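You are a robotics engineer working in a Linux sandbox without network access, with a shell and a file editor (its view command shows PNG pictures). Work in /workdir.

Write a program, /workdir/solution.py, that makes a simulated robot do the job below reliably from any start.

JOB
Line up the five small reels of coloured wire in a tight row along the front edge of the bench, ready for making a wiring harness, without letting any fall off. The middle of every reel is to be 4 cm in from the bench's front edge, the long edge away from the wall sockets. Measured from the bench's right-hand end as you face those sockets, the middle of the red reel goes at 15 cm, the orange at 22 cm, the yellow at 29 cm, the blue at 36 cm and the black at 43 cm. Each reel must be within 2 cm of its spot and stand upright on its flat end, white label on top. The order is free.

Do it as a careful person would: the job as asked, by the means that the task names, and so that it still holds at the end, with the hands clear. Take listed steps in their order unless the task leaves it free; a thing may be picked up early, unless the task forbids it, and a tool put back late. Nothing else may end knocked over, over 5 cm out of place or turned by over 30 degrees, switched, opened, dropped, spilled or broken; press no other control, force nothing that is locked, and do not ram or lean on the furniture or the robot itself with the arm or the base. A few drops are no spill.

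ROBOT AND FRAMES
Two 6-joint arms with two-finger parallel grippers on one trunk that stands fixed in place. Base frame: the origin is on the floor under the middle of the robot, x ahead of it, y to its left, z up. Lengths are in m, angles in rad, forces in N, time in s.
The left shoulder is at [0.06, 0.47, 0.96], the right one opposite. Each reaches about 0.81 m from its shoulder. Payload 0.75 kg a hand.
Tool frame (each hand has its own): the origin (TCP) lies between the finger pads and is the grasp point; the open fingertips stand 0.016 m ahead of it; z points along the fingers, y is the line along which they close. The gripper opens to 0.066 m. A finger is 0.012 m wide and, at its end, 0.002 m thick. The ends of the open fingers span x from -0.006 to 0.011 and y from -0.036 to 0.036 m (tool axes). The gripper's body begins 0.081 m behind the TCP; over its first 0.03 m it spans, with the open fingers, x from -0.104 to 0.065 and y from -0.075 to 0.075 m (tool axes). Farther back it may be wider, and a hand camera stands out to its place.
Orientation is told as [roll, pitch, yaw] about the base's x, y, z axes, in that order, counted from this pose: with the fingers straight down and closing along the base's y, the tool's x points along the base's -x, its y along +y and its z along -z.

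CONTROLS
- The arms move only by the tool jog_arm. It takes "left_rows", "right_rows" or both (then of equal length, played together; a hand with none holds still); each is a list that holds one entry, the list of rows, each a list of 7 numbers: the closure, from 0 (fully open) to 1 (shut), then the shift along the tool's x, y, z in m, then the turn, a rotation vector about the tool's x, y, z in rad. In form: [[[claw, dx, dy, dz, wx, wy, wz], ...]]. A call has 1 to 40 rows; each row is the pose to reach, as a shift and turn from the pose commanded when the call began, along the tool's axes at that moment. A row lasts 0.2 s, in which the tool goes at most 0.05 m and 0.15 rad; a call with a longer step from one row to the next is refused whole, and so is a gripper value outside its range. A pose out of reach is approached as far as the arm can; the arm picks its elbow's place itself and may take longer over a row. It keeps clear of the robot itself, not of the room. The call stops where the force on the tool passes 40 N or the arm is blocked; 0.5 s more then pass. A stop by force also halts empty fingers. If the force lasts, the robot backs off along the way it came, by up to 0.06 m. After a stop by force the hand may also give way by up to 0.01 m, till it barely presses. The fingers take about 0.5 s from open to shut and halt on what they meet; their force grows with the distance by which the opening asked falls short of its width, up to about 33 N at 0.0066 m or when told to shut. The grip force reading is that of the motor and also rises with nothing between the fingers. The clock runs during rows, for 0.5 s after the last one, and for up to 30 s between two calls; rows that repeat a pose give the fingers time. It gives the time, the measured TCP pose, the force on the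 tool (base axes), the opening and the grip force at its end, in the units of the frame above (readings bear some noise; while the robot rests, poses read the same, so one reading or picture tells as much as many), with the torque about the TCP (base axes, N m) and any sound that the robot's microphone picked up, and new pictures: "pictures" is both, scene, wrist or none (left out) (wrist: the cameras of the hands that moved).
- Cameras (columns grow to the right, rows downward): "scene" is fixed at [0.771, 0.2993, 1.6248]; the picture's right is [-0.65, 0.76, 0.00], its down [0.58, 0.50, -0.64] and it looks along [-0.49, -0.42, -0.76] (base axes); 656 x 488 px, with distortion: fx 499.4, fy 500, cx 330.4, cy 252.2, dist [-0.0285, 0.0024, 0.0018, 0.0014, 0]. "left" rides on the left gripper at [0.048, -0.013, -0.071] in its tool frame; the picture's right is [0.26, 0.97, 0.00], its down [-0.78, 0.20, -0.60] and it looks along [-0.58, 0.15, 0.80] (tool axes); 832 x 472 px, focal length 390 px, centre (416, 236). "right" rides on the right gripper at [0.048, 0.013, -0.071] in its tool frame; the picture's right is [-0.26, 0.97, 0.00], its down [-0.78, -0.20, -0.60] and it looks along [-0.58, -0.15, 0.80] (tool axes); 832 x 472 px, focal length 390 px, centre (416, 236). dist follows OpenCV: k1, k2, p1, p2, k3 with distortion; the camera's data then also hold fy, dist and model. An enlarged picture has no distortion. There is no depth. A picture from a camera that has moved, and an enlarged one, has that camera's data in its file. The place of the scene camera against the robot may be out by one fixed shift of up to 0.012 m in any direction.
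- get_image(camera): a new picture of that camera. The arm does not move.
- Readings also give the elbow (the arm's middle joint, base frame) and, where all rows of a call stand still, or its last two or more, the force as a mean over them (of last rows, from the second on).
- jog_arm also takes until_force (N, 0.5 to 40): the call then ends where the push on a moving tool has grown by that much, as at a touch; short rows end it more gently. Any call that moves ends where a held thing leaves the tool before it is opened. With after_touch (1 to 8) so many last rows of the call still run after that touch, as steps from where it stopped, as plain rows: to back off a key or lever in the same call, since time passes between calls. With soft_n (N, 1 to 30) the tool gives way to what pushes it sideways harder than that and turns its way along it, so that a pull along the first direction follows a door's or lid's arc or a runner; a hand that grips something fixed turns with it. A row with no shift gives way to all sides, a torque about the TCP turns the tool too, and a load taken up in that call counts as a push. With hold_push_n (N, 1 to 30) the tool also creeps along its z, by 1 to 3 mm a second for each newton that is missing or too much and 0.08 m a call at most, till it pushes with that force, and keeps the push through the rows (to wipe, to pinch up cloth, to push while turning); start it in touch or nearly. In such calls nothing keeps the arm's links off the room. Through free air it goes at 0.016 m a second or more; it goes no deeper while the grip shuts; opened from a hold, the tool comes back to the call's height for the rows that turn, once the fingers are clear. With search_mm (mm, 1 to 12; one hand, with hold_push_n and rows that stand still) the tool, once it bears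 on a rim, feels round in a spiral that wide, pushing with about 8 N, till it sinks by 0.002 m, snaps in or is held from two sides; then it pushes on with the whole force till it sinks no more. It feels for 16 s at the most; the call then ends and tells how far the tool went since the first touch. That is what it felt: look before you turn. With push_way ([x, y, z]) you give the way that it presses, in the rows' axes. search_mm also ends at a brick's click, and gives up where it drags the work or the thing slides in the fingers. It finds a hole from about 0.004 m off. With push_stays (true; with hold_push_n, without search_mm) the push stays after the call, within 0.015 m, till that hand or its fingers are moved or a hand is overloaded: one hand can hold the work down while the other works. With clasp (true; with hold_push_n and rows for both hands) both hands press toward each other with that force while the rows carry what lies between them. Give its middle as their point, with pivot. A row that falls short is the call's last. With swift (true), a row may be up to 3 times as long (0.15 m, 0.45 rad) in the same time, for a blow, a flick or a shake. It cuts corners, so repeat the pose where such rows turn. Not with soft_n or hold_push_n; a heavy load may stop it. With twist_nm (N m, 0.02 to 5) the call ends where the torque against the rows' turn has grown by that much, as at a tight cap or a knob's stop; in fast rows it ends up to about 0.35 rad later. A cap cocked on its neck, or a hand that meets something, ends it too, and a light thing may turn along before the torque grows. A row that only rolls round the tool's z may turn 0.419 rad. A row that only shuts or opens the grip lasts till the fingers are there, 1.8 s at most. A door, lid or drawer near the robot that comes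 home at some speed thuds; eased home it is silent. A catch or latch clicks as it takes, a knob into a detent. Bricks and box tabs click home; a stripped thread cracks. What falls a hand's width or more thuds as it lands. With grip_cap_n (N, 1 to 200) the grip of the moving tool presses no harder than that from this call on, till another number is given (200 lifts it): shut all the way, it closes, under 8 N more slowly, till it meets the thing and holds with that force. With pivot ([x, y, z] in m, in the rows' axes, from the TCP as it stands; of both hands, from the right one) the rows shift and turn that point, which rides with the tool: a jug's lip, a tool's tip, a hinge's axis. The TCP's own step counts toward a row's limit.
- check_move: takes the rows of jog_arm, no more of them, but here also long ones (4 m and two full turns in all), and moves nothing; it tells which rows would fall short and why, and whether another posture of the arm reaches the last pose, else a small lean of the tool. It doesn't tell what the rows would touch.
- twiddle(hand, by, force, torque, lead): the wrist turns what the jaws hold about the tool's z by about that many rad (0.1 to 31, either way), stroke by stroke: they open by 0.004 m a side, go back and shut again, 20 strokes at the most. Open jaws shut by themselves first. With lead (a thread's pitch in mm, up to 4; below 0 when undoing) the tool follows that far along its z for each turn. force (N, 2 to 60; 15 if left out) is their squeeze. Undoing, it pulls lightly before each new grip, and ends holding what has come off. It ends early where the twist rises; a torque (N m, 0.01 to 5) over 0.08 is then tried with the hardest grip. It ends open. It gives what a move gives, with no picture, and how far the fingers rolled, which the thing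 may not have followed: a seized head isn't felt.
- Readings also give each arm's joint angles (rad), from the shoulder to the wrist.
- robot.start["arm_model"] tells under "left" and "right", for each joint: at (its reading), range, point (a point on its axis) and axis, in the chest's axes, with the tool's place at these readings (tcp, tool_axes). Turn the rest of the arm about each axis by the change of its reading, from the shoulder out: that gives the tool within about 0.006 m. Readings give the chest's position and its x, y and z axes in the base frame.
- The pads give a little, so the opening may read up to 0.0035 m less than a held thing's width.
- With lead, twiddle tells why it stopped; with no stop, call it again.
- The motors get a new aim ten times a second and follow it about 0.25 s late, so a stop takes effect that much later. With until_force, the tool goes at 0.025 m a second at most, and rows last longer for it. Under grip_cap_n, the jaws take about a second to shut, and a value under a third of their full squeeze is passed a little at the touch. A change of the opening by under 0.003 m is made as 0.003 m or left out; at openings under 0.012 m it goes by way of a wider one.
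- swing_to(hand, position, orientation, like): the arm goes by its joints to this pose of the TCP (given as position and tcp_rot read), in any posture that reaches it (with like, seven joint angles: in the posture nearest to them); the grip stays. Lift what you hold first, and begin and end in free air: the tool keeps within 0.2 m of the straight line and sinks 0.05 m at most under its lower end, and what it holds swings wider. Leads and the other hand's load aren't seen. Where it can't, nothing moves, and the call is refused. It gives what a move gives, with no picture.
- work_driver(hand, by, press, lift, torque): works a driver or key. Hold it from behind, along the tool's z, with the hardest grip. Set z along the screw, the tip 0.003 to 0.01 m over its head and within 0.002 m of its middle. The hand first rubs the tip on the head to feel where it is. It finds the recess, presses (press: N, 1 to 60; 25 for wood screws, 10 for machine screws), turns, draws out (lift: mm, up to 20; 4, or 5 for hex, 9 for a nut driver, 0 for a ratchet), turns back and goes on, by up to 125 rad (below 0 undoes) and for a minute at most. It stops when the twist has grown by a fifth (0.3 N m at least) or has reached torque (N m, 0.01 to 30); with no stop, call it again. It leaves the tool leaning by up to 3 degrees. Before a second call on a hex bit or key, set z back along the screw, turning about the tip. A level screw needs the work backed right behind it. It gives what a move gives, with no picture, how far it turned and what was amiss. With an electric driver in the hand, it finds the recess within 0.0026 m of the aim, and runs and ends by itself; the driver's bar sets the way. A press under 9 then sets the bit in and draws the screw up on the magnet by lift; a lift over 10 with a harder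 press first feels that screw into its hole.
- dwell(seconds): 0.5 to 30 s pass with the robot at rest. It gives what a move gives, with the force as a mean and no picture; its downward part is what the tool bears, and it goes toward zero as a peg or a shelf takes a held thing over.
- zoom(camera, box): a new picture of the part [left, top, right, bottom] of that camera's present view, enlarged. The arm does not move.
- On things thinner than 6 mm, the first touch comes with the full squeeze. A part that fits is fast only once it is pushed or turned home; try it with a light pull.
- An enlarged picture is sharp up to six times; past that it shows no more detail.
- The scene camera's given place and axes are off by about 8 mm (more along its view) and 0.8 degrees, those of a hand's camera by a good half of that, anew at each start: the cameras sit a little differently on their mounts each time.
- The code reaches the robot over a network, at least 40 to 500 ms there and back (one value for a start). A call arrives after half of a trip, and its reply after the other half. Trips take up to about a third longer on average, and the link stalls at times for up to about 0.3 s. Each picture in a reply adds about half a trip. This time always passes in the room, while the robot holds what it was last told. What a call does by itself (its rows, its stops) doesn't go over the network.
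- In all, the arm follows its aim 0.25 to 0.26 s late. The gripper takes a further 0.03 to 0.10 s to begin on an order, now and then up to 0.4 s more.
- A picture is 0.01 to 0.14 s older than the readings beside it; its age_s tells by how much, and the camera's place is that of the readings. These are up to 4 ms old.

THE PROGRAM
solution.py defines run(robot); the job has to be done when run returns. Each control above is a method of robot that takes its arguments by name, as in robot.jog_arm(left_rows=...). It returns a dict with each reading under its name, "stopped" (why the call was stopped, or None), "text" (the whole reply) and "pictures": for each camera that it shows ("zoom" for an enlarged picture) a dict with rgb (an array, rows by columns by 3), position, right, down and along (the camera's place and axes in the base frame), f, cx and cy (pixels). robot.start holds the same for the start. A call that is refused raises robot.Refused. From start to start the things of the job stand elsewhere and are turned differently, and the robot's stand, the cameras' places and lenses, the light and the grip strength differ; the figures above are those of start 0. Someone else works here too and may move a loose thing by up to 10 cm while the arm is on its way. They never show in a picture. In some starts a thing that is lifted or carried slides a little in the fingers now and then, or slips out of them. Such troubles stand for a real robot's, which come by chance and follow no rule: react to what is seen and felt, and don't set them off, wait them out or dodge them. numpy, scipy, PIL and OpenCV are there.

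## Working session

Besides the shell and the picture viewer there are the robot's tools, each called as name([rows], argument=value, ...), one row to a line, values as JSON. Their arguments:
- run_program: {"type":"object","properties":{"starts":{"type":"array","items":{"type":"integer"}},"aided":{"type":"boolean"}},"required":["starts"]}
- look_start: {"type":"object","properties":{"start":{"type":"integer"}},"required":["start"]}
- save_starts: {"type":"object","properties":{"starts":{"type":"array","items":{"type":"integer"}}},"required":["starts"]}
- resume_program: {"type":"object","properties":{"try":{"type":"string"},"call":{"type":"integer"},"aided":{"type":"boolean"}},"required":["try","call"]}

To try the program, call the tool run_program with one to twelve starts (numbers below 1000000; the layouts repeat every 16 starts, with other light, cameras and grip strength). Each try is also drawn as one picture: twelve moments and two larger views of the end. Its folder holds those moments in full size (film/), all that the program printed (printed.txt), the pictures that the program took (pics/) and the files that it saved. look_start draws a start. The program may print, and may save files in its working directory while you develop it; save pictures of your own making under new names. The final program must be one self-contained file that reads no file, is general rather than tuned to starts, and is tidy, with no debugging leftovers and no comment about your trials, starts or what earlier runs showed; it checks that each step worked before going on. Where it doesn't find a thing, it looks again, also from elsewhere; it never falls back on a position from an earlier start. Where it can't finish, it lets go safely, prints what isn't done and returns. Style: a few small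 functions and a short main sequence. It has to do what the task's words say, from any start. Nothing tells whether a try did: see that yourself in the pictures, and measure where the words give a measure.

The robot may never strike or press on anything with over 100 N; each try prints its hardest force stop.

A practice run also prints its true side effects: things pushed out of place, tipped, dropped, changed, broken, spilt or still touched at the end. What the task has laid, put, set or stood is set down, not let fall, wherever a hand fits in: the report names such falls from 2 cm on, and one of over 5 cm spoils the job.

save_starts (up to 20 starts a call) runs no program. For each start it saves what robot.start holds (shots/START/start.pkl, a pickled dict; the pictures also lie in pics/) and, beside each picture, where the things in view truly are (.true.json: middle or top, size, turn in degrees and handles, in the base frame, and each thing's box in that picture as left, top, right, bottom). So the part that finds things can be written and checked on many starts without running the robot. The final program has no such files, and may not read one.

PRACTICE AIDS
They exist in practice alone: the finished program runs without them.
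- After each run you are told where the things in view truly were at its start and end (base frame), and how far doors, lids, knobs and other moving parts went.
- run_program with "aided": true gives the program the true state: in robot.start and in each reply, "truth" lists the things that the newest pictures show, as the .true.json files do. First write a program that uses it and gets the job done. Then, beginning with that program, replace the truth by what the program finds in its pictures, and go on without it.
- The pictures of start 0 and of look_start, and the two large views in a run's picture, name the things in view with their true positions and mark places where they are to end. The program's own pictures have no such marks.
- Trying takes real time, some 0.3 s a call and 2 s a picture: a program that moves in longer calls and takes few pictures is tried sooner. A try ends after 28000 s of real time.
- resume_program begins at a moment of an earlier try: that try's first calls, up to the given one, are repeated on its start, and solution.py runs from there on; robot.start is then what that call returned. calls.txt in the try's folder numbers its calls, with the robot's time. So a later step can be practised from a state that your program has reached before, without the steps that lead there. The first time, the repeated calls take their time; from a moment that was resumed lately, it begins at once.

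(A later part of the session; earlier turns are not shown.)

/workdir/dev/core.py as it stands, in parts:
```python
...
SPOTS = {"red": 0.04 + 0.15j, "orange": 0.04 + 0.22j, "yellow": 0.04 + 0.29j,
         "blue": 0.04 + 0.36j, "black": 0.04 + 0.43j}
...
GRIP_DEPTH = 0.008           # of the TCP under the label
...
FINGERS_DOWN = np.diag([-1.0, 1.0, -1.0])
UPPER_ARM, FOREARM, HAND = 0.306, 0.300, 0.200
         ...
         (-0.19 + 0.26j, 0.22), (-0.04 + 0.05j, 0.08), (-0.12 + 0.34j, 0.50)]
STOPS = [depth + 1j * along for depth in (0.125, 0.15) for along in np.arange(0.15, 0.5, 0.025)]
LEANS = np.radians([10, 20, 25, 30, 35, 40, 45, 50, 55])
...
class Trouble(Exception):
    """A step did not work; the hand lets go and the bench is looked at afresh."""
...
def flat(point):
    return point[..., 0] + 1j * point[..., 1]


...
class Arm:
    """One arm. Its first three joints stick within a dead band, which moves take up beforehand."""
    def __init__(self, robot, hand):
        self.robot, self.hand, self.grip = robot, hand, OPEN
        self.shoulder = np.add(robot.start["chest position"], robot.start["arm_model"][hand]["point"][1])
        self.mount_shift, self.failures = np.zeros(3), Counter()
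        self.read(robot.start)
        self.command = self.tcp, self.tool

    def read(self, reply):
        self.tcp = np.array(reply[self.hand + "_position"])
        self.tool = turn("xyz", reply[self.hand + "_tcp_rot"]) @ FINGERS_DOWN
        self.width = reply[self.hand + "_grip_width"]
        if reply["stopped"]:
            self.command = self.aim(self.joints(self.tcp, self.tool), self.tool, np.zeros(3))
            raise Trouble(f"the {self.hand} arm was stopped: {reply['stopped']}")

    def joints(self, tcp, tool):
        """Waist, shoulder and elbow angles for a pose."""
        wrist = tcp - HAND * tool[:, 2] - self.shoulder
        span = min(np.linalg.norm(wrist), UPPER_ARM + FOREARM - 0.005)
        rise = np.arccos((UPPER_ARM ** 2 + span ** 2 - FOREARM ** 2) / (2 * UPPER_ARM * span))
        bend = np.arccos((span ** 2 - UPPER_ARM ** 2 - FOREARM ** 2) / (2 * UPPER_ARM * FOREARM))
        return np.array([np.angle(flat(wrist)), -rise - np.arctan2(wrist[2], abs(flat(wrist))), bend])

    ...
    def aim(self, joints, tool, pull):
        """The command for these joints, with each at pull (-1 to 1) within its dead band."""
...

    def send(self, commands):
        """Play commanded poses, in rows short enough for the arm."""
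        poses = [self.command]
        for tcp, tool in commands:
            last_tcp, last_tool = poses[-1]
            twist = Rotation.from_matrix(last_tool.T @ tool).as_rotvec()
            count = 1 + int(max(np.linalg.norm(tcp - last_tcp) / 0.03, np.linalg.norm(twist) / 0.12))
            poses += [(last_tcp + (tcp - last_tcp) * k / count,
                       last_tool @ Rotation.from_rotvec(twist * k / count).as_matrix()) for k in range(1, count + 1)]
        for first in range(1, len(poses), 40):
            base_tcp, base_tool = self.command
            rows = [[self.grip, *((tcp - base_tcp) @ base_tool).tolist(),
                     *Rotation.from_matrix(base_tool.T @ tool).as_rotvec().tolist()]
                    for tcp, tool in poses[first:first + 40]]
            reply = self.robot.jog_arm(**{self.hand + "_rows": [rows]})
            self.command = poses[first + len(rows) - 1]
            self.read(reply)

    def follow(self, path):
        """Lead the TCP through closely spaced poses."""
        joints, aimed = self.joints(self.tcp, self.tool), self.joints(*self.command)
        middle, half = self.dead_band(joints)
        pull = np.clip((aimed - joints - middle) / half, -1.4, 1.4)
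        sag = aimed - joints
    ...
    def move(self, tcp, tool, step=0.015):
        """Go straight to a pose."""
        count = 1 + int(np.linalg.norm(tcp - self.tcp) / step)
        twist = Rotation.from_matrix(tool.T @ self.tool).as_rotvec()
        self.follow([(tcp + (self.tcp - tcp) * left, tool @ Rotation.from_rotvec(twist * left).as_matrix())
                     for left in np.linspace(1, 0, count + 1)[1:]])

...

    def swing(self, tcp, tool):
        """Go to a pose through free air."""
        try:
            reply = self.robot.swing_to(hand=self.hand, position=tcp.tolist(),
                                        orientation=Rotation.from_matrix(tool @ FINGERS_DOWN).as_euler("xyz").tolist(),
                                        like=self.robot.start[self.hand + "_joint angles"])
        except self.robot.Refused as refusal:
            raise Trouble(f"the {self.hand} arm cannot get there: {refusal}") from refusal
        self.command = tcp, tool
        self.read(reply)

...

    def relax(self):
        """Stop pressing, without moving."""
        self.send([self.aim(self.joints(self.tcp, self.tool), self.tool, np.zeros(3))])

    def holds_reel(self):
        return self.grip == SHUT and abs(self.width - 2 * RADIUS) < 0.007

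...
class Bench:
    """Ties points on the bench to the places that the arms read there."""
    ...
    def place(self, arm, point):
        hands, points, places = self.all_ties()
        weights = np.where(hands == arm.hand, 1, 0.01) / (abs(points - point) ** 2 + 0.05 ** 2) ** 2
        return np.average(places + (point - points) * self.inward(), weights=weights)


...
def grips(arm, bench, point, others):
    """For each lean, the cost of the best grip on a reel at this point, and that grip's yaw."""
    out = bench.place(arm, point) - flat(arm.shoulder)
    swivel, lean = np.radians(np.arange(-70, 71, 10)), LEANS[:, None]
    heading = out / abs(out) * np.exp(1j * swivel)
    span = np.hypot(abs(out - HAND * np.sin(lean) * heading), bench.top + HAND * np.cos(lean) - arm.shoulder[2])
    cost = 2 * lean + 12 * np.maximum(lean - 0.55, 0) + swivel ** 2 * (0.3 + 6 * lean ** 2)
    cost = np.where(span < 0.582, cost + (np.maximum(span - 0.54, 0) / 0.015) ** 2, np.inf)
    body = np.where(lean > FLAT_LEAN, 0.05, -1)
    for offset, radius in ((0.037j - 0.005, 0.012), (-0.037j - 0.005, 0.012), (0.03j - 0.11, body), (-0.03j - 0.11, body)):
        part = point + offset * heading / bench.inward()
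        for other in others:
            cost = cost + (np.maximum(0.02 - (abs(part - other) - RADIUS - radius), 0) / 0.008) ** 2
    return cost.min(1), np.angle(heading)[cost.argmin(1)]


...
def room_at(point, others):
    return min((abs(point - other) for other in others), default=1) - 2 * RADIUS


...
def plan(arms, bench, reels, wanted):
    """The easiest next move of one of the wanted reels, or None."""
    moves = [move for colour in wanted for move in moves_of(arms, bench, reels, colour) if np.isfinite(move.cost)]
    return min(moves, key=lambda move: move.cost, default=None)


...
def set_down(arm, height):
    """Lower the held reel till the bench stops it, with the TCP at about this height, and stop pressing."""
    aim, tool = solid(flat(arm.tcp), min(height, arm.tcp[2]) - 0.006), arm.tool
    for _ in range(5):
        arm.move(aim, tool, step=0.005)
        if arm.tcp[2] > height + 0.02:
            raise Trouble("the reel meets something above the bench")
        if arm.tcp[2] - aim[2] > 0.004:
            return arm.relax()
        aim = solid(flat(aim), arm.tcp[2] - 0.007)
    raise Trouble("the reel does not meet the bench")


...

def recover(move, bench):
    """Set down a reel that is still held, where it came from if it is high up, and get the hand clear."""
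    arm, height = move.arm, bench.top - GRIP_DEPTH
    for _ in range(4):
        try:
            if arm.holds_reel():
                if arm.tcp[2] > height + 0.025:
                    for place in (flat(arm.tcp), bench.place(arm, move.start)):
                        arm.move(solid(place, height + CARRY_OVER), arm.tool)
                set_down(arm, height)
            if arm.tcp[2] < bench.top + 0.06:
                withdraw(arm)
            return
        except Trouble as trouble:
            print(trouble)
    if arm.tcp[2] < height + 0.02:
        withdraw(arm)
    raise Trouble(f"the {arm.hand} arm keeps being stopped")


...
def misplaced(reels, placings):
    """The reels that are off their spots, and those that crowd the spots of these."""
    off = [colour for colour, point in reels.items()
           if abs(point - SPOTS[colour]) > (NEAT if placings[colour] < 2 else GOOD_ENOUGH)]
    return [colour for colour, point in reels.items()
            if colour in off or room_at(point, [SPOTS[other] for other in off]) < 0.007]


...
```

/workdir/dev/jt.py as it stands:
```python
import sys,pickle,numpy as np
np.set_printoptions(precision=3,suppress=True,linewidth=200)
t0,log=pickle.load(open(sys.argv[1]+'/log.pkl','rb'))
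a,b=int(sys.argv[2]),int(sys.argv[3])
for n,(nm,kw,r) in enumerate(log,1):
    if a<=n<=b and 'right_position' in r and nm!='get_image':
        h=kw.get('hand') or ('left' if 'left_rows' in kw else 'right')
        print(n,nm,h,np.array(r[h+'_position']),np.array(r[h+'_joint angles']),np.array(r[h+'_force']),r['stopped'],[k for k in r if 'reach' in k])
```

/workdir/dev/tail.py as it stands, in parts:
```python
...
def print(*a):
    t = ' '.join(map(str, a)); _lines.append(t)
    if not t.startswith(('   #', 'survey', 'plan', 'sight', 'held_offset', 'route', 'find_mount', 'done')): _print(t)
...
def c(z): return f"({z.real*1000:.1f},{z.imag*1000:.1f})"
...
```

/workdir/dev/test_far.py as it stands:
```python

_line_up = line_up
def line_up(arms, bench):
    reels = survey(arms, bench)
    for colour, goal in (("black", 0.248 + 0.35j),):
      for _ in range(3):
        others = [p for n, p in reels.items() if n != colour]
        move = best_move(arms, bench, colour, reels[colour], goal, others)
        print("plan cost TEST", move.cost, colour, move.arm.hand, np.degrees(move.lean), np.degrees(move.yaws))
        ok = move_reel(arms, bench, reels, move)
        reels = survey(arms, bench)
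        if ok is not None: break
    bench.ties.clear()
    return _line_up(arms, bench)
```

```bash
cd /workdir; python3 dev/jt.py runs/012_start9 192 230; python3 - <<'E'
import pickle,glob,numpy as np
t0,log=pickle.load(open('/workdir/runs/012_start9/log.pkl','rb'))
for n in (204,227,229):
    print(n,log[n-1][2]['text'][:900]); print({k:v for k,v in log[n-1][2].items() if k not in('text','truth') and 'right' not in k}); print()
# min wrist pitch across normal runs
for d in sorted(glob.glob('/workdir/runs/0*')):
    try: t0,log=pickle.load(open(d+'/log.pkl','rb'))
    except Exception as e: continue
    w=[(min(abs(r[h+'_joint angles'][5]) for h in ('left','right'))) for nm,kw,r in log if 'left_joint angles' in r]
    sh=[n for n,(nm,kw,r) in enumerate(log,1) if any('reach' in k for k in r) or 'short' in r.get('text','')]
    keys=set(k for nm,kw,r in log for k in r)
    print(d[-12:],round(min(w),2),sh[:10],[k for k in keys if not k.startswith(('left_','right_','chest')) and k not in ('time','text','stopped','truth')])
E
```

```text
192 swing_to right [ 0.261 -0.348  1.056] [ 0.548 -0.393  0.     1.977 -0.005  1.581  0.145] [9.  7.1 5.8] None []
193 swing_to left [0.533 0.054 0.91 ] [ 0.721  0.576  0.     1.466  0.012  0.258 -0.012] [-14.4  12.4   1.8] None []
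195 jog_arm left [0.571 0.011 0.851] [ 0.731  0.857  0.     1.155  0.009  0.284 -0.005] [-19.4  17.2   2. ] None []
196 jog_arm left [0.571 0.015 0.847] [ 0.728  0.857  0.     1.169 -0.005  0.278  0.009] [ 20.8 -19.1  -6.8] None []
197 jog_arm left [0.571 0.012 0.851] [ 0.733  0.855  0.     1.157 -0.021  0.283  0.024] [-1.7  2.  -8. ] None []
199 jog_arm left [ 0.596 -0.011  0.822] [ 0.733  1.044  0.     0.887 -0.014  0.363  0.021] [-24.4  21.4   4.3] None []
200 jog_arm left [ 0.597 -0.011  0.822] [ 0.733  1.047  0.     0.878 -0.019  0.37   0.021] [-15.3  15.1   3.9] None []
201 jog_arm left [ 0.596 -0.01   0.855] [ 0.733  0.99   0.     0.873 -0.017  0.44   0.023] [-1.5  1.8 -9.5] None []
202 jog_arm left [ 0.596 -0.01   0.859] [ 0.733  0.983  0.     0.874 -0.019  0.445  0.024] [ 25.1 -21.4  -7. ] None []
203 jog_arm left [ 0.596 -0.012  0.861] [ 0.733  0.983  0.     0.869 -0.005  0.443  0.007] [-24.1  22.1   2.3] None []
204 jog_arm left [0.388 0.08  0.854] [ 0.864  0.382  0.     2.053  2.978  0.131 -2.983] [ 1.5 -2.4  2.8] stopped in row 24 (left hand): the force on the tool passed its limit at 40 N (the readings are from after the stop); the commanded pose is now the measured one []
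205 jog_arm left [0.387 0.081 0.853] [ 0.864  0.379  0.     2.047  2.93   0.099 -2.937] [ -0.8   2.5 -11.7] None []
206 jog_arm left [ 0.598 -0.008  0.857] [ 0.684  1.016  0.     0.796  0.291  0.555 -0.379] [-27.5  21.2   0.7] None []
207 jog_arm left [ 0.599 -0.006  0.821] [ 0.682  1.065  0.     0.827  0.33   0.468 -0.422] [ 7.3 -3.9 10.5] None []
208 jog_arm left [ 0.599 -0.006  0.821] [ 0.682  1.065  0.     0.827  0.332  0.466 -0.422] [ 3.3 -2.3 -0.5] None []
209 jog_arm left [ 0.599 -0.006  0.821] [ 0.682  1.065  0.     0.829  0.33   0.464 -0.422] [ 8.8 -6.3  0. ] None []
210 jog_arm left [0.581 0.016 0.846] [ 0.672  0.904  0.     1.052  0.382  0.422 -0.489] [ 23.4 -19.6  -7.3] None []
211 jog_arm left [0.565 0.041 0.912] [ 0.656  0.698  0.     1.22   0.382  0.454 -0.494] [ 19.9 -15.4  -5. ] None []
212 swing_to left [0.263 0.347 1.055] [ 0.543 -0.391  0.     1.979  0.002  1.569  0.138] [11.9 -6.3  5.3] None []
213 swing_to right [ 0.251 -0.164  1.159] [ 1.1    0.     0.     1.244 -0.164  1.815  0.796] [ -4.3 -12.1 -11.3] None []
214 jog_arm right [ 0.251 -0.163  1.16 ] [ 1.101  0.009  0.     1.23  -0.164  1.826  0.798] [ -5.1 -12.2 -12.3] None []
216 jog_arm right [ 0.251 -0.163  1.161] [ 1.101  0.009  0.     1.229 -0.164  1.826  0.798] [1.2 1.1 1.2] None []
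218 swing_to right [ 0.262 -0.348  1.056] [ 0.546 -0.391  0.     1.977 -0.003  1.581  0.141] [8.9 5.9 6.1] None []
219 swing_to left [0.531 0.063 0.902] [ 0.714  0.559  0.     1.578 -0.03   0.079  0.033] [-13.5  13.    3.5] None []
221 jog_arm left [0.573 0.018 0.847] [ 0.724  0.84   0.     1.251 -0.023  0.119  0.026] [-18.4  15.6   3.2] None []
223 jog_arm left [ 0.6   -0.007  0.82 ] [ 0.724  1.026  0.     0.974 -0.002  0.213  0.005] [-23.   19.7   5.3] None []
224 jog_arm left [ 0.6   -0.008  0.821] [ 0.724  1.026  0.     0.974 -0.017  0.208  0.026] [-1.6  2.5  4.5] None []
225 jog_arm left [ 0.601 -0.007  0.855] [ 0.723  0.969  0.     0.962 -0.009  0.288  0.017] [-2.7  2.6 -9.3] None []
226 jog_arm left [ 0.601 -0.008  0.862] [ 0.724  0.958  0.     0.963 -0.016  0.29   0.024] [ 22.8 -19.8  -8.8] None []
227 jog_arm left [0.529 0.032 0.861] [ 0.744  0.689  0.     1.492  0.63   0.042 -0.656] [ 17.2  -8.4 -12.1] None ['left hand out of reach, approached as far as the arm can']
229 jog_arm left [ 0.681 -0.017  0.92 ] [ 0.663  1.232  0.     0.38   0.026  0.323 -0.026] [-19.9  14.8   1.9] None ['left hand out of reach, approached as far as the arm can']
230 jog_arm left [ 0.683 -0.018  0.928] [ 0.661  1.236  0.     0.358  0.028  0.323 -0.028] [ 4.9 -5.1  4.8] None ['left hand out of reach, approached as far as the arm can']
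204 time: 330.5
left_position: [0.3881, 0.0795, 0.8542]
left_tcp_rot: [-0.018, -0.836, -0.867]
left_force: [1.5, -2.4, 2.8]
left_wrist_torque: [0.33, 0.13, -0.01]
left_grip_width: 0.0541
left_gripper_force: 31.9
left_joint angles: [0.864, 0.382, 0.0, 2.053, 2.978, 0.131, -2.983]
left_elbow: [0.168, 0.3431, 1.216]
right_position: [0.2604, -0.3495, 1.0555]
right_tcp_rot: [-0.009, 0.019, 0.398]
right_force: [-0.1, -2.7, -0.1]
right_wrist_torque: [0.1, 0.07, 0.04]
right_grip_width: 0.066
right_gripper_force: 0.1
right_joint angles: [0.546, -0.4, 0.0, 1.986, -0.005, 1.578, 0.147]
right_elbow: [0.0069, -0.502, 1.26]
left joints allow a turn about the tool's z of: [0.175, -6.109]
chest position: [0.0, 0.0001, 0.96]
chest axes: [[1.0, 0.0, 0.0], [0.0, 1.0, 0.0], [0.0, 0.0, 1.0]]
stops so far: 1, the hardest at 40 N
stopped in row 24 (left hand): the force on the tool passed its limit at 40 N (the re
{'stopped': 'stopped in row 24 (left hand): the force on the tool passed its limit at 40 N (the readings are from after the stop); the commanded pose is now the measured one', 'time': 330.5, 'left_position': [0.3881, 0.0795, 0.8542], 'left_tcp_rot': [-0.018, -0.836, -0.867], 'left_force': [1.5, -2.4, 2.8], 'left_wrist_torque': [0.33, 0.13, -0.01], 'left_grip_width': 0.0541, 'left_gripper_force': 31.9, 'left_joint angles': [0.864, 0.382, 0.0, 2.053, 2.978, 0.131, -2.983], 'left_elbow': [0.168, 0.3431, 1.216], "left joints allow a turn about the tool's z of": [0.175, -6.109], 'chest position': [0.0, 0.0001, 0.96], 'chest axes': [[1.0, 0.0, 0.0], [0.0, 1.0, 0.0], [0.0, 0.0, 1.0]], 'stops so far': '1, the hardest at 40 N', 'stopped in row 24 (left hand)': 'the force on the tool passed its limit at 40 N (the readings are from after the stop); the commanded pose is now the measured one'}

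227 time: 374.1
left_position: [0.5289, 0.0315, 0.8613]
left_tcp_rot: [0.009, -0.927, -0.787]
left_force: [17.2, -8.4, -12.1]
left_wrist_torque: [0.13, 0.25, -0.16]
left_grip_width: 0.0536
left_gripper_force: 32.1
left_joint angles: [0.744, 0.689, 0.0, 1.492, 0.63, 0.042, -0.656]
left_elbow: [0.2341, 0.3099, 1.1539]
left hand out of reach, approached as far as the arm can: row 9 (row 9: the arm can't take that pose from this posture; short by 0.006 m and 0.0 rad)
right_position: [0.2609, -0.3494, 1.0551]
right_tcp_rot: [-0.005, 0.023, 0.4]
right_force: [3.9, 3.5, 0.7]
right_wrist_torque: [-0.14, 0.13, -0.02]
right_grip_width: 0.0657
right_gripper_force: 0.1
right_joint angles: [0.541, -0.396, 0.0, 1.984, -0.002, 1.578, 0.141]
right_elbow: [0.0079, -0.5008, 1.2598]
left joints allow a turn about the tool's z of: [2.618, -4.363]
chest position: [0.0, 0.0001, 0.96]
chest axes: [[1.0, 0.0, 0.0],
{'stopped': None, 'time': 374.1, 'left_position': [0.5289, 0.0315, 0.8613], 'left_tcp_rot': [0.009, -0.927, -0.787], 'left_force': [17.2, -8.4, -12.1], 'left_wrist_torque': [0.13, 0.25, -0.16], 'left_grip_width': 0.0536, 'left_gripper_force': 32.1, 'left_joint angles': [0.744, 0.689, 0.0, 1.492, 0.63, 0.042, -0.656], 'left_elbow': [0.2341, 0.3099, 1.1539], 'left hand out of reach, approached as far as the arm can': "row 9 (row 9: the arm can't take that pose from this posture; short by 0.006 m and 0.0 rad)", "left joints allow a turn about the tool's z of": [2.618, -4.363], 'chest position': [0.0, 0.0001, 0.96], 'chest axes': [[1.0, 0.0, 0.0], [0.0, 1.0, 0.0], [0.0, 0.0, 1.0]], 'stops so far': '1, the hardest at 40 N'}

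229 time: 376.7
left_position: [0.6808, -0.0173, 0.9196]
left_tcp_rot: [-0.007, -1.206, -0.665]
left_force: [-19.9, 14.8, 1.9]
left_wrist_torque: [0.12, 0.26, 0.01]
left_grip_width: 0.0537
left_gripper_force: 32.1
left_joint angles: [0.663, 1.232, 0.0, 0.38, 0.026, 0.323, -0.026]
left_elbow: [0.2991, 0.2839, 1.0031]
left hand out of reach, approached as far as the arm can: row 7 (row 7: joint 2 at its end (1 is at the shoulder); short by 0.015 m and 0.017 rad)
right_position: [0.2609, -0.3494, 1.0551]
right_tcp_rot: [-0.004, 0.023, 0.4]
right_force: [3.6, 3.4, 0.8]
right_wrist_torque: [-0.12, 0.05, -0.04]
right_grip_width: 0.0657
right_gripper_force: 0.1
right_joint angles: [0.541, -0.398, 0.0, 1.984, -0.002, 1.578, 0.141]
right_elbow: [0.0082, -0.502, 1.2601]
left joints allow a turn about the tool's z of: [2.967, -2.967]
chest position: [0.0, 0.0001, 0.96]
chest axes: [[1.0, 0.0, 0.0], [0.
{'stopped': None, 'time': 376.7, 'left_position': [0.6808, -0.0173, 0.9196], 'left_tcp_rot': [-0.007, -1.206, -0.665], 'left_force': [-19.9, 14.8, 1.9], 'left_wrist_torque': [0.12, 0.26, 0.01], 'left_grip_width': 0.0537, 'left_gripper_force': 32.1, 'left_joint angles': [0.663, 1.232, 0.0, 0.38, 0.026, 0.323, -0.026], 'left_elbow': [0.2991, 0.2839, 1.0031], 'left hand out of reach, approached as far as the arm can': 'row 7 (row 7: joint 2 at its end (1 is at the shoulder); short by 0.015 m and 0.017 rad)', "left joints allow a turn about the tool's z of": [2.967, -2.967], 'chest position': [0.0, 0.0001, 0.96], 'chest axes': [[1.0, 0.0, 0.0], [0.0, 1.0, 0.0], [0.0, 0.0, 1.0]], 'stops so far': '1, the hardest at 40 N'}
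Traceback (most recent call last):
  File "<stdin>", line 9, in <module>
ValueError: not enough values to unpack (expected 3, got 2)
```

```bash
cd /workdir; python3 - <<'E'
import pickle,glob,numpy as np
for d in sorted(glob.glob('/workdir/runs/0*')):
    try:
        t0,log=pickle.load(open(d+'/log.pkl','rb'))
        w=[(min(abs(r[h+'_joint angles'][5]) for h in ('left','right'))) for nm,kw,r in log if 'left_joint angles' in r]
    except Exception as e: continue
    sh=[n for n,(nm,kw,r) in enumerate(log,1) if any('reach' in k for k in r) or 'short' in r.get('text','')]
    keys=set(k for nm,kw,r in log for k in r)
    txt=open(d+'/log.txt').read() if glob.glob(d+'/log.txt') else ''
    import re
    leans=re.findall(r'lean (\d+)',txt)
    print(d[-12:],round(min(w),2),sh[:10],[k for k in keys if not k.startswith(('left_','right_','chest')) and k not in ('time','text','stopped','truth') and 'allow' not in k], leans)
E
```

```text
s/009_start1 0.29 [] ['taken'] ['10', '10', '10', '10', '30', '25', '30']
s/009_start2 0.23 [] ['taken'] ['10', '10', '10', '25', '35']
s/009_start3 0.27 [] ['taken'] ['10', '10', '10', '25', '35']
s/009_start4 0.55 [] ['taken'] ['10', '10', '10', '10', '20', '25', '10']
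s/009_start5 0.37 [] ['taken'] ['10', '10', '10', '10', '30', '30', '30', '30', '30', '30', '30', '30', '30', '30', '30', '30', '30', '30', '30', '30', '30', '30', '30', '30']
s/009_start6 0.48 [] ['taken'] ['10', '10', '10', '20', '20']
s/009_start7 0.51 [] ['taken'] ['10', '10', '10', '10', '20', '25', '10']
s/009_start8 0.36 [] ['taken'] ['10', '10', '10', '30', '30', '25', '10']
/010_start10 0.34 [] ['taken'] ['10', '10', '20', '25', '30']
/010_start11 0.31 [] ['taken'] ['10', '10', '20', '25', '25', '30', '25']
/010_start12 0.18 [] ['taken'] ['10', '10', '10', '20', '25', '35', '10']
/010_start13 0.43 [] ['taken'] ['10', '10', '10', '20', '25']
/010_start14 0.26 [] ['taken'] ['10', '10', '10', '20', '20', '20', '30']
/010_start15 0.34 [] ['taken'] ['10', '10', '10', '30', '30', '20', '35', '10']
/010_start16 0.42 [] ['taken'] ['10', '10', '20', '20', '30', '30', '20']
/010_start17 0.31 [] ['taken'] ['10', '10', '10', '30', '30', '20']
/010_start18 0.21 [] ['taken'] ['10', '10', '10', '25', '35']
/010_start20 0.25 [] ['taken'] ['10', '10', '10', '20', '20', '35']
s/010_start5 0.34 [] ['taken'] ['10', '10', '10', '20', '10', '30', '30', '20']
s/010_start9 0.45 [] ['taken'] ['10', '10', '10', '30', '25', '25']
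s/011_start0 0.15 [] ['taken'] ['10', '10', '30', '30', '25', '25']
/011_start33 0.11 [] ['taken'] ['10', '10', '20', '30', '30', '25', '30', '20']
s/011_start8 0.14 [] ['taken'] ['10', '10', '20', '10', '30', '10', '25', '25']
s/011_start9 0.13 [] ['taken'] ['10', '10', '20', '30', '25', '25']
s/012_start0 0.1 [] ['taken'] ['10', '10', '10', '20', '30', '50']
/012_start21 0.07 [] ['taken'] ['10', '10', '10', '20', '30', '30', '50']
/012_start33 0.09 [] ['taken'] ['10', '10', '10', '20', '25', '30', '50', '10', '20']
s/012_start9 0.04 [227, 229, 230, 231, 232, 233, 234, 236, 237, 238] ['stopped in row 3 (left hand)', 'stops so far', 'taken', 'stopped in row 24 (left hand)', 'left hand out of reach, approached as far as the arm can'] ['10', '10', '10', '30', '20', '50', '55']
```

```bash
cd /workdir/dev; cp core.py core_v2.py; python3 - <<'E'
s=open('core.py').read()
def rep(a,b):
    global s
    assert s.count(a)==1,(a,s.count(a))
    s=s.replace(a,b)
rep('''            self.command = self.aim(self.joints(self.tcp, self.tool), self.tool, np.zeros(3))
            raise Trouble(f"the {self.hand} arm was stopped: {reply['stopped']}")
''','''            self.command = self.tcp, self.tool
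            raise Trouble(f"the {self.hand} arm was stopped: {reply['stopped']}")
''')
rep('''    def send(self, commands):
''','''    def at_ease(self):
        """The command that keeps the arm where it is without pressing."""
        return self.aim(self.joints(self.tcp, self.tool), self.tool, np.zeros(3))

    def send(self, commands):
''')
rep('''            self.command = poses[first + len(rows) - 1]
            self.read(reply)
''','''            self.command = poses[first + len(rows) - 1]
            self.read(reply)
            if "out of reach" in reply["text"] or np.linalg.norm(self.command[0] - self.tcp) > 0.05:
                # The call broke off at an unknown command; a swing on the spot sets a known one.
                self.command = self.at_ease()
                self.swing(*self.command, reply[self.hand + "_joint angles"])
                raise Trouble(f"the {self.hand} arm fell short of a pose")
''')
rep('''    def swing(self, tcp, tool):
        """Go to a pose through free air."""
        try:
            reply = self.robot.swing_to(hand=self.hand, position=tcp.tolist(),
                                        orientation=Rotation.from_matrix(tool @ FINGERS_DOWN).as_euler("xyz").tolist(),
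                                        like=self.robot.start[self.hand + "_joint angles"])
''','''    def swing(self, tcp, tool, posture=None):
        """Go to a pose through free air, in the posture of the start unless another is given."""
        try:
            reply = self.robot.swing_to(hand=self.hand, position=tcp.tolist(),
                                        orientation=Rotation.from_matrix(tool @ FINGERS_DOWN).as_euler("xyz").tolist(),
                                        like=posture or self.robot.start[self.hand + "_joint angles"])
''')
rep('''    def relax(self):
        """Stop pressing, without moving."""
        self.send([self.aim(self.joints(self.tcp, self.tool), self.tool, np.zeros(3))])

''','')
rep("return arm.relax()","return arm.send([arm.at_ease()])")
rep('''    span = np.hypot(abs(out - HAND * np.sin(lean) * heading), bench.top + HAND * np.cos(lean) - arm.shoulder[2])
    cost = 2 * lean + 12 * np.maximum(lean - 0.55, 0) + swivel ** 2 * (0.3 + 6 * lean ** 2)
    cost = np.where(span < 0.582, cost + (np.maximum(span - 0.54, 0) / 0.015) ** 2, np.inf)
''','''    wrist, rise = out - HAND * np.sin(lean) * heading, bench.top + HAND * np.cos(lean) - arm.shoulder[2]
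    span = np.hypot(abs(wrist), rise)
    forearm_slope = np.arccos(np.minimum(span / (UPPER_ARM + FOREARM), 1)) - np.arctan2(rise, abs(wrist))
    wrist_bend = np.arctan2(1, np.tan(lean) * np.cos(np.angle(heading / wrist))) - forearm_slope
    cost = 2 * lean + 12 * np.maximum(lean - 0.55, 0) + swivel ** 2 * (0.3 + 6 * lean ** 2)
    cost = cost + (np.maximum(span - 0.54, 0) / 0.015) ** 2 + (np.maximum(0.33 - wrist_bend, 0) / 0.06) ** 2
    cost = np.where(span < 0.582, cost, np.inf)
''')
rep('''    """For each lean, the cost of the best grip on a reel at this point, and that grip's yaw."""''',
'''    """For each lean, the cost of the best grip on a reel at this point, and that grip's yaw. Costly
    are a stretched elbow, a straight wrist, and fingers or gripper near another reel."""''')
rep("for depth in (0.125, 0.15) for along","for depth in (0.125, 0.15, 0.18, 0.2) for along")
rep('''def recover(move, bench):
    """Set down a reel that is still held, where it came from if it is high up, and get the hand clear."""
    arm, height = move.arm, bench.top - GRIP_DEPTH
    for _ in range(4):
        try:
            if arm.holds_reel():
                if arm.tcp[2] > height + 0.025:
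''','''def recover(move, bench, others):
    """Set down a reel that is still held, right there or else where it came from, and get the hand clear."""
    arm, height = move.arm, bench.top - GRIP_DEPTH
    taken = [bench.place(arm, point) for point in others]
    for attempt in range(5):
        try:
            if arm.holds_reel():
                if arm.tcp[2] > height + 0.02 and (attempt % 2 or room_at(flat(arm.tcp), taken) < 0.006):
''')
rep("recover(move, bench)\n        return None","recover(move, bench, others)\n        return None")
open('core.py','w').write(s)
E
cat > ev12.py <<'E'
import sys,pickle,numpy as np,time,importlib
C=importlib.import_module(sys.argv[1])
class R: pass
import json,glob
for st in (9,0,33):
    r=R(); r.start=pickle.load(open(f'../shots/{st}/start.pkl','rb'))
    T=json.load(open(glob.glob(f'../shots/{st}/**/*scene*.true.json',recursive=True)[0]))
    T=T if isinstance(T,list) else list(T.values())[0]
    b=[t for t in T if 'bench' in t['name']][0]; c=b.get('centre') or b.get('middle')
    corner=complex(c[0]-.423,c[1]-.9)
    arms={h:C.Arm(r,h) for h in('left','right')}
    bench=C.Bench(np.array([0,0,.83])); bench.rough_tie='right',0j,corner
    print('start',st,np.round(corner,3))
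    for u in (.17,.2,.23,.26):
      for v in (.15,.25,.35,.45,.55):
        for col in ('black','red'):
            reels=dict(C.SPOTS); reels[col]=complex(u,v); seq=[]
            t=time.time()
            for k in range(5):
                m=C.plan(arms,bench,reels,C.misplaced(reels,C.Counter()))
                if m is None: break
                reels[col]=m.goal; seq.append(f"{m.arm.hand[0]}{np.degrees(m.lean):.0f}->({m.goal.real:.3f},{m.goal.imag:.3f}) c{m.cost:.0f}")
            print(u,v,col,seq,'' if abs(reels[col]-C.SPOTS[col])<.01 else 'FAIL')
E
python3 ev12.py core | head -130
```

```text
Traceback (most recent call last):
  File "/workdir/dev/ev12.py", line 9, in <module>
    b=[t for t in T if 'bench' in t['name']][0]; c=b.get('centre') or b.get('middle')
                  ^
TypeError: 'float' object is not iterable
```

```bash
cd /workdir/dev; find ../shots/9 -type f; python3 -c "
import json,glob
print(str(json.load(open(glob.glob('../shots/9/**/*scene*.true.json',recursive=True)[0])))[:900])"
```

```text
../shots/9/start.pkl
../shots/9/pics/000_scene.png
../shots/9/pics/000_left.json
../shots/9/pics/000_left.png
../shots/9/pics/000_scene.json
../shots/9/pics/000_scene.true.json
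../shots/9/pics/000_right.true.json
../shots/9/pics/000_right.png
../shots/9/pics/000_left.true.json
../shots/9/pics/000_right.json
{'time_s': 0.0, 'things': [{'name': 'wire reel', 'centre': [0.504, -0.124, 0.815], 'size': [0.056, 0.056, 0.03], 'yaw': 129.0, 'tilt': 0, 'foot_top_z': [0.8, 0.83], 'box': [163, 260, 205, 300]}, {'name': 'electronics bench', 'centre': [0.773, 0.55, 0.4], 'size': [1.8, 0.846, 0.8], 'yaw': -90.0, 'tilt': 0, 'foot_top_z': [0.0, 0.8], 'box': [-11, 187, 542, 509]}, {'name': 'wire reel', 'centre': [0.51, 0.11, 0.815], 'size': [0.056, 0.056, 0.03], 'yaw': -90.0, 'tilt': 0, 'foot_top_z': [0.8, 0.83], 'box': [237, 359, 285, 411]}, {'name': 'wire reel', 'centre': [0.502, -0.209, 0.815], 'size': [0.056, 0.056, 0.03], 'yaw': -171.0, 'tilt': 0, 'foot_top_z': [0.8, 0.83], 'box': [142, 231, 182, 268]}, {'name': 'wire reel', 'centre': [0.48, 0.22, 0.815], 'size': [0.056, 0.056, 0.03], 'yaw': -90.0, 'tilt': 0, 'foot_top_z': [0.8, 0.83], 'box': [308, 407, 359, 465]}, {'name': 'wire reel', 'centre': [0.52,
```

```bash
cd /workdir/dev; sed -i "s/list(T.values())\[0\]/T['things']/" ev12.py; time python3 ev12.py core | head -130
```

```text
start 9 (0.35-0.35j)
0.17 0.15 black ['r30->(0.040,0.430) c2'] 
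0.17 0.15 red ['r10->(0.040,0.150) c1'] 
0.17 0.25 black ['r30->(0.040,0.430) c2'] 
0.17 0.25 red ['r20->(0.040,0.150) c1'] 
0.17 0.35 black ['l30->(0.040,0.430) c4'] 
0.17 0.35 red ['r30->(0.040,0.150) c4'] 
0.17 0.45 black ['l20->(0.040,0.430) c1'] 
0.17 0.45 red ['l30->(0.125,0.325) c6', 'r20->(0.040,0.150) c2'] 
0.17 0.55 black ['l10->(0.040,0.430) c1'] 
0.17 0.55 red ['l30->(0.125,0.325) c6', 'r20->(0.040,0.150) c2'] 
0.2 0.15 black ['r30->(0.040,0.430) c2'] 
0.2 0.15 red ['r10->(0.040,0.150) c1'] 
0.2 0.25 black ['r30->(0.040,0.430) c2'] 
0.2 0.25 red ['r20->(0.040,0.150) c2'] 
0.2 0.35 black ['r35->(0.040,0.430) c7'] 
0.2 0.35 red ['r35->(0.040,0.150) c8'] 
0.2 0.45 black ['l20->(0.040,0.430) c2'] 
0.2 0.45 red ['l30->(0.125,0.325) c6', 'r20->(0.040,0.150) c2'] 
0.2 0.55 black ['l10->(0.040,0.430) c1'] 
0.2 0.55 red ['l30->(0.125,0.325) c6', 'r20->(0.040,0.150) c2'] 
0.23 0.15 black ['r30->(0.040,0.430) c2'] 
0.23 0.15 red ['r20->(0.040,0.150) c1'] 
0.23 0.25 black ['r30->(0.040,0.430) c2'] 
0.23 0.25 red ['r30->(0.040,0.150) c3'] 
0.23 0.35 black ['r40->(0.040,0.430) c11'] 
0.23 0.35 red ['r40->(0.040,0.150) c14'] 
0.23 0.45 black ['l30->(0.040,0.430) c2'] 
0.23 0.45 red ['l30->(0.125,0.325) c6', 'r20->(0.040,0.150) c2'] 
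0.23 0.55 black ['l20->(0.040,0.430) c1'] 
0.23 0.55 red ['l30->(0.125,0.325) c6', 'r20->(0.040,0.150) c2'] 
0.26 0.15 black ['r30->(0.040,0.430) c2'] 
0.26 0.15 red ['r20->(0.040,0.150) c2'] 
0.26 0.25 black ['r35->(0.040,0.430) c4'] 
0.26 0.25 red ['r30->(0.040,0.150) c5'] 
0.26 0.35 black ['l50->(0.040,0.430) c19'] 
0.26 0.35 red ['r50->(0.040,0.150) c21'] 
0.26 0.45 black ['l30->(0.040,0.430) c5'] 
0.26 0.45 red ['l35->(0.125,0.325) c8', 'r20->(0.040,0.150) c2'] 
0.26 0.55 black ['l20->(0.040,0.430) c2'] 
0.26 0.55 red ['l30->(0.125,0.325) c6', 'r20->(0.040,0.150) c2'] 
start 0 (0.35-0.35j)
0.17 0.15 black ['r30->(0.040,0.430) c2'] 
0.17 0.15 red ['r10->(0.040,0.150) c1'] 
0.17 0.25 black ['r30->(0.040,0.430) c2'] 
0.17 0.25 red ['r20->(0.040,0.150) c1'] 
0.17 0.35 black ['l30->(0.040,0.430) c4'] 
0.17 0.35 red ['r30->(0.040,0.150) c4'] 
0.17 0.45 black ['l20->(0.040,0.430) c1'] 
0.17 0.45 red ['l30->(0.125,0.325) c6', 'r20->(0.040,0.150) c2'] 
0.17 0.55 black ['l10->(0.040,0.430) c1'] 
0.17 0.55 red ['l30->(0.125,0.325) c6', 'r20->(0.040,0.150) c2'] 
0.2 0.15 black ['r30->(0.040,0.430) c2'] 
0.2 0.15 red ['r10->(0.040,0.150) c1'] 
0.2 0.25 black ['r30->(0.040,0.430) c2'] 
0.2 0.25 red ['r20->(0.040,0.150) c2'] 
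0.2 0.35 black ['r35->(0.040,0.430) c7'] 
0.2 0.35 red ['r35->(0.040,0.150) c8'] 
0.2 0.45 black ['l20->(0.040,0.430) c2'] 
0.2 0.45 red ['l30->(0.125,0.325) c6', 'r20->(0.040,0.150) c2'] 
0.2 0.55 black ['l10->(0.040,0.430) c1'] 
0.2 0.55 red ['l30->(0.125,0.325) c6', 'r20->(0.040,0.150) c2'] 
0.23 0.15 black ['r30->(0.040,0.430) c2'] 
0.23 0.15 red ['r20->(0.040,0.150) c1'] 
0.23 0.25 black ['r30->(0.040,0.430) c2'] 
0.23 0.25 red ['r30->(0.040,0.150) c3'] 
0.23 0.35 black ['r40->(0.040,0.430) c11'] 
0.23 0.35 red ['r40->(0.040,0.150) c14'] 
0.23 0.45 black ['l30->(0.040,0.430) c2'] 
0.23 0.45 red ['l30->(0.125,0.325) c6', 'r20->(0.040,0.150) c2'] 
0.23 0.55 black ['l20->(0.040,0.430) c1'] 
0.23 0.55 red ['l30->(0.125,0.325) c6', 'r20->(0.040,0.150) c2'] 
0.26 0.15 black ['r30->(0.040,0.430) c2'] 
0.26 0.15 red ['r20->(0.040,0.150) c2'] 
0.26 0.25 black ['r35->(0.040,0.430) c4'] 
0.26 0.25 red ['r30->(0.040,0.150) c5'] 
0.26 0.35 black ['l50->(0.040,0.430) c19'] 
0.26 0.35 red ['r50->(0.040,0.150) c21'] 
0.26 0.45 black ['l30->(0.040,0.430) c5'] 
0.26 0.45 red ['l35->(0.125,0.325) c8', 'r20->(0.040,0.150) c2'] 
0.26 0.55 black ['l20->(0.040,0.430) c2'] 
0.26 0.55 red ['l30->(0.125,0.325) c6', 'r20->(0.040,0.150) c2'] 
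start 33 (0.35-0.35j)
0.17 0.15 black ['r30->(0.040,0.430) c2'] 
0.17 0.15 red ['r10->(0.040,0.150) c1'] 
0.17 0.25 black ['r30->(0.040,0.430) c2'] 
0.17 0.25 red ['r20->(0.040,0.150) c1'] 
0.17 0.35 black ['l30->(0.040,0.430) c4'] 
0.17 0.35 red ['r30->(0.040,0.150) c4'] 
0.17 0.45 black ['l20->(0.040,0.430) c1'] 
0.17 0.45 red ['l30->(0.125,0.325) c6', 'r20->(0.040,0.150) c2'] 
0.17 0.55 black ['l10->(0.040,0.430) c1'] 
0.17 0.55 red ['l30->(0.125,0.325) c6', 'r20->(0.040,0.150) c2'] 
0.2 0.15 black ['r30->(0.040,0.430) c2'] 
0.2 0.15 red ['r10->(0.040,0.150) c1'] 
0.2 0.25 black ['r30->(0.040,0.430) c2'] 
0.2 0.25 red ['r20->(0.040,0.150) c2'] 
0.2 0.35 black ['r35->(0.040,0.430) c7'] 
0.2 0.35 red ['r35->(0.040,0.150) c8'] 
0.2 0.45 black ['l20->(0.040,0.430) c2'] 
0.2 0.45 red ['l30->(0.125,0.325) c6', 'r20->(0.040,0.150) c2'] 
0.2 0.55 black ['l10->(0.040,0.430) c1'] 
0.2 0.55 red ['l30->(0.125,0.325) c6', 'r20->(0.040,0.150) c2'] 
0.23 0.15 black ['r30->(0.040,0.430) c2'] 
0.23 0.15 red ['r20->(0.040,0.150) c1'] 
0.23 0.25 black ['r30->(0.040,0.430) c2'] 
0.23 0.25 red ['r30->(0.040,0.150) c3'] 
0.23 0.35 black ['r40->(0.040,0.430) c11'] 
0.23 0.35 red ['r40->(0.040,0.150) c14'] 
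0.23 0.45 black ['l30->(0.040,0.430) c2'] 
0.23 0.45 red ['l30->(0.125,0.325) c6', 'r20->(0.040,0.150) c2'] 
0.23 0.55 black ['l20->(0.040,0.430) c1'] 
0.23 0.55 red ['l30->(0.125,0.325) c6', 'r20->(0.040,0.150) c2'] 
0.26 0.15 black ['r30->(0.040,0.430) c2'] 
0.26 0.15 red ['r20->(0.040,0.150) c2'] 
0.26 0.25 black ['r35->(0.040,0.430) c4'] 
0.26 0.25 red ['r30->(0.040,0.150) c5'] 
0.26 0.35 black ['l50->(0.040,0.430) c19'] 
0.26 0.35 red ['r50->(0.040,0.150) c21'] 
0.26 0.45 black ['l30->(0.040,0.430) c5'] 
0.26 0.45 red ['l35->(0.125,0.325) c8', 'r20->(0.040,0.150) c2'] 
0.26 0.55 black ['l20->(0.040,0.430) c2'] 
0.26 0.55 red ['l30->(0.125,0.325) c6', 'r20->(0.040,0.150) c2'] 
real	0m16.414s
user	0m15.517s
sys	0m1.085s
```

```bash
cd /workdir/dev; cat core.py tail.py test_far.py > ../solution.py; python3 -c "import ast;ast.parse(open('../solution.py').read())"
```

```text
(no output)
```

run_program(starts=[9,0,21], aided=true)

```text
start 9: the program ran to its end; ended at 534 s after 328 calls; force stops 1, the hardest at 40 N; side effects: none; picture: runs/013_start9/film.png
truly, at the start (base frame, m): wire reel middle [0.504, -0.124, 0.815], turned 129.0 degrees; electronics bench middle [0.773, 0.55, 0.4], turned -90.0 degrees; wire reel middle [0.51, 0.11, 0.815], turned -90.0 degrees; wire reel middle [0.502, -0.209, 0.815], turned -171.0 degrees; wire reel middle [0.48, 0.22, 0.815], turned -90.0 degrees; wire reel middle [0.52, 0.0, 0.815], turned -90.0 degrees; meter probe middle [0.622, 0.112, 0.805], turned -90.0 degrees; meter probe middle [0.652, 0.112, 0.805], turned -90.0 degrees; probe lead middle [0.622, 0.255, 0.815]; lithium cell middle [0.68, 0.02, 0.812], turned -90.0 degrees; multimeter dial middle [0.677, 0.25, 0.839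], turned to 0.0 degrees (shut 0.0, open 120.0); board brush middle [0.67, -0.115, 0.817], turned -10.0 degrees; lithium cell middle [0.68, -0.014, 0.812], turned -90.0 degrees; probe lead middle [0.693, 0.151, 0.809]; sponge middle [0.665, -0.195, 0.816]; cell tray middle [0.68, -0.015, 0.805], turned -90.0 degrees
truly, at the end (base frame, m): wire reel middle [0.389, -0.199, 0.815], turned 124.0 degrees; electronics bench middle [0.773, 0.55, 0.4], turned -90.0 degrees; wire reel middle [0.389, -0.131, 0.815], turned -63.0 degrees; wire reel middle [0.389, -0.06, 0.815], turned -150.0 degrees; wire reel middle [0.392, 0.006, 0.815], turned -114.0 degrees; wire reel middle [0.391, 0.083, 0.815], turned -27.0 degrees; probe lead middle [0.622, 0.255, 0.815]
truly, parts that move: multimeter dial turns from 0 (shut) to 120 (open) degrees: 0 at the start, 0 to 0 on the way, 0 at the end; charge button slides from 0 (shut) to 3 (open) mm: -0 at the start, -0 to -0 on the way, -0 at the end; second sprung contact slides from 0 (shut) to 3 (open) mm: -0 at the start, -0 to -0 on the way, -0 at the end; test motor disc turns from 0 (shut) to 360 (open) degrees: -0 at the start, -0 to -0 on the way, -0 at the end; first sprung contact slides from 0 (shut) to 3 (open) mm: -0 at the start, -0 to -0 on the way, -0 at the end
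the red reel is not where it was
the left arm fell short of a pose
the right arm fell short of a pose
the left arm was stopped: stopped in row 2 (left hand): the force on the tool passed its limit at 40 N (the readings are from after the stop); the commanded pose is now the measured one

start 0: the program ran to its end; ended at 280 s after 196 calls; force stops 0; side effects: none; picture: runs/013_start0/film.png
truly, at the start (base frame, m): wire reel middle [0.52, -0.113, 0.815], turned -74.0 degrees; electronics bench middle [0.773, 0.55, 0.4], turned -90.0 degrees; wire reel middle [0.51, 0.11, 0.815], turned -90.0 degrees; wire reel middle [0.503, -0.201, 0.815], turned -21.0 degrees; wire reel middle [0.48, 0.22, 0.815], turned -90.0 degrees; wire reel middle [0.52, 0.0, 0.815], turned -90.0 degrees; meter probe middle [0.622, 0.112, 0.805], turned -90.0 degrees; probe lead middle [0.622, 0.255, 0.815]; meter probe middle [0.652, 0.112, 0.805], turned -90.0 degrees; multimeter dial middle [0.677, 0.25, 0.839], turned to 0.0 degrees (shut 0.0, open 120.0); probe lead middle [0.693, 0.151, 0.809]; multimeter middle [0.689, 0.25, 0.82], turned -90.0 degrees; lithium cell middle [0.68, 0.02, 0.812], turned -90.0 degrees; lithium cell middle [0.68, -0.014, 0.812], turned -90.0 degrees
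truly, at the end (base frame, m): wire reel middle [0.392, -0.2, 0.815], turned -71.0 degrees; electronics bench middle [0.773, 0.55, 0.4], turned -90.0 degrees; wire reel middle [0.391, -0.129, 0.815], turned -72.0 degrees; wire reel middle [0.392, -0.06, 0.815], turned 10.0 degrees; wire reel middle [0.39, 0.009, 0.815], turned -113.0 degrees; wire reel middle [0.392, 0.081, 0.815], turned -94.0 degrees; probe lead middle [0.622, 0.255, 0.815]
truly, parts that move: multimeter dial turns from 0 (shut) to 120 (open) degrees: 0 at the start, 0 to 0 on the way, 0 at the end; test motor disc turns from 0 (shut) to 360 (open) degrees: -0 at the start, -0 to -0 on the way, -0 at the end; charge button slides from 0 (shut) to 3 (open) mm: -0 at the start, -0 to -0 on the way, -0 at the end; second sprung contact slides from 0 (shut) to 3 (open) mm: -0 at the start, -0 to -0 on the way, -0 at the end; first sprung contact slides from 0 (shut) to 3 (open) mm: -0 at the start, -0 to -0 on the way, -0 at the end
the black reel is not where it was
the black reel is not where it was
the black reel is not where it was

start 21: the program ran to its end; ended at 279 s after 184 calls; force stops 0; side effects: none; picture: runs/013_start21/film.png
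truly, at the start (base frame, m): wire reel middle [0.501, -0.123, 0.815], turned -179.0 degrees; electronics bench middle [0.773, 0.55, 0.4], turned -90.0 degrees; wire reel middle [0.51, 0.11, 0.815], turned -90.0 degrees; wire reel middle [0.513, -0.208, 0.815], turned 2.0 degrees; wire reel middle [0.48, 0.22, 0.815], turned -90.0 degrees; wire reel middle [0.52, 0.0, 0.815], turned -90.0 degrees; meter probe middle [0.622, 0.112, 0.805], turned -90.0 degrees; probe lead middle [0.622, 0.255, 0.815]; meter probe middle [0.652, 0.112, 0.805], turned -90.0 degrees; multimeter dial middle [0.677, 0.25, 0.839], turned to 0.0 degrees (shut 0.0, open 120.0); lithium cell middle [0.68, 0.02, 0.812], turned -90.0 degrees; probe lead middle [0.693, 0.151, 0.809]; lithium cell middle [0.68, -0.014, 0.812], turned -90.0 degrees; cell tray middle [0.68, -0.015, 0.805], turned -90.0 degrees; multimeter middle [0.689, 0.25, 0.82], turned -90.0 degrees; lithium cell middle [0.68, -0.048, 0.812], turned -90.0 degrees
truly, at the end (base frame, m): wire reel middle [0.39, -0.197, 0.815], turned -179.0 degrees; electronics bench middle [0.773, 0.55, 0.4], turned -90.0 degrees; wire reel middle [0.395, -0.129, 0.815], turned -79.0 degrees; wire reel middle [0.394, -0.063, 0.815], turned 13.0 degrees; wire reel middle [0.394, 0.005, 0.815], turned -113.0 degrees; wire reel middle [0.389, 0.083, 0.815], turned -143.0 degrees
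truly, parts that move: multimeter dial turns from 0 (shut) to 120 (open) degrees: 0 at the start, 0 to 0 on the way, 0 at the end; test motor disc turns from 0 (shut) to 360 (open) degrees: -0 at the start, -0 to -0 on the way, -0 at the end; charge button slides from 0 (shut) to 3 (open) mm: -0 at the start, -0 to -0 on the way, -0 at the end; second sprung contact slides from 0 (shut) to 3 (open) mm: -0 at the start, -0 to -0 on the way, -0 at the end
```

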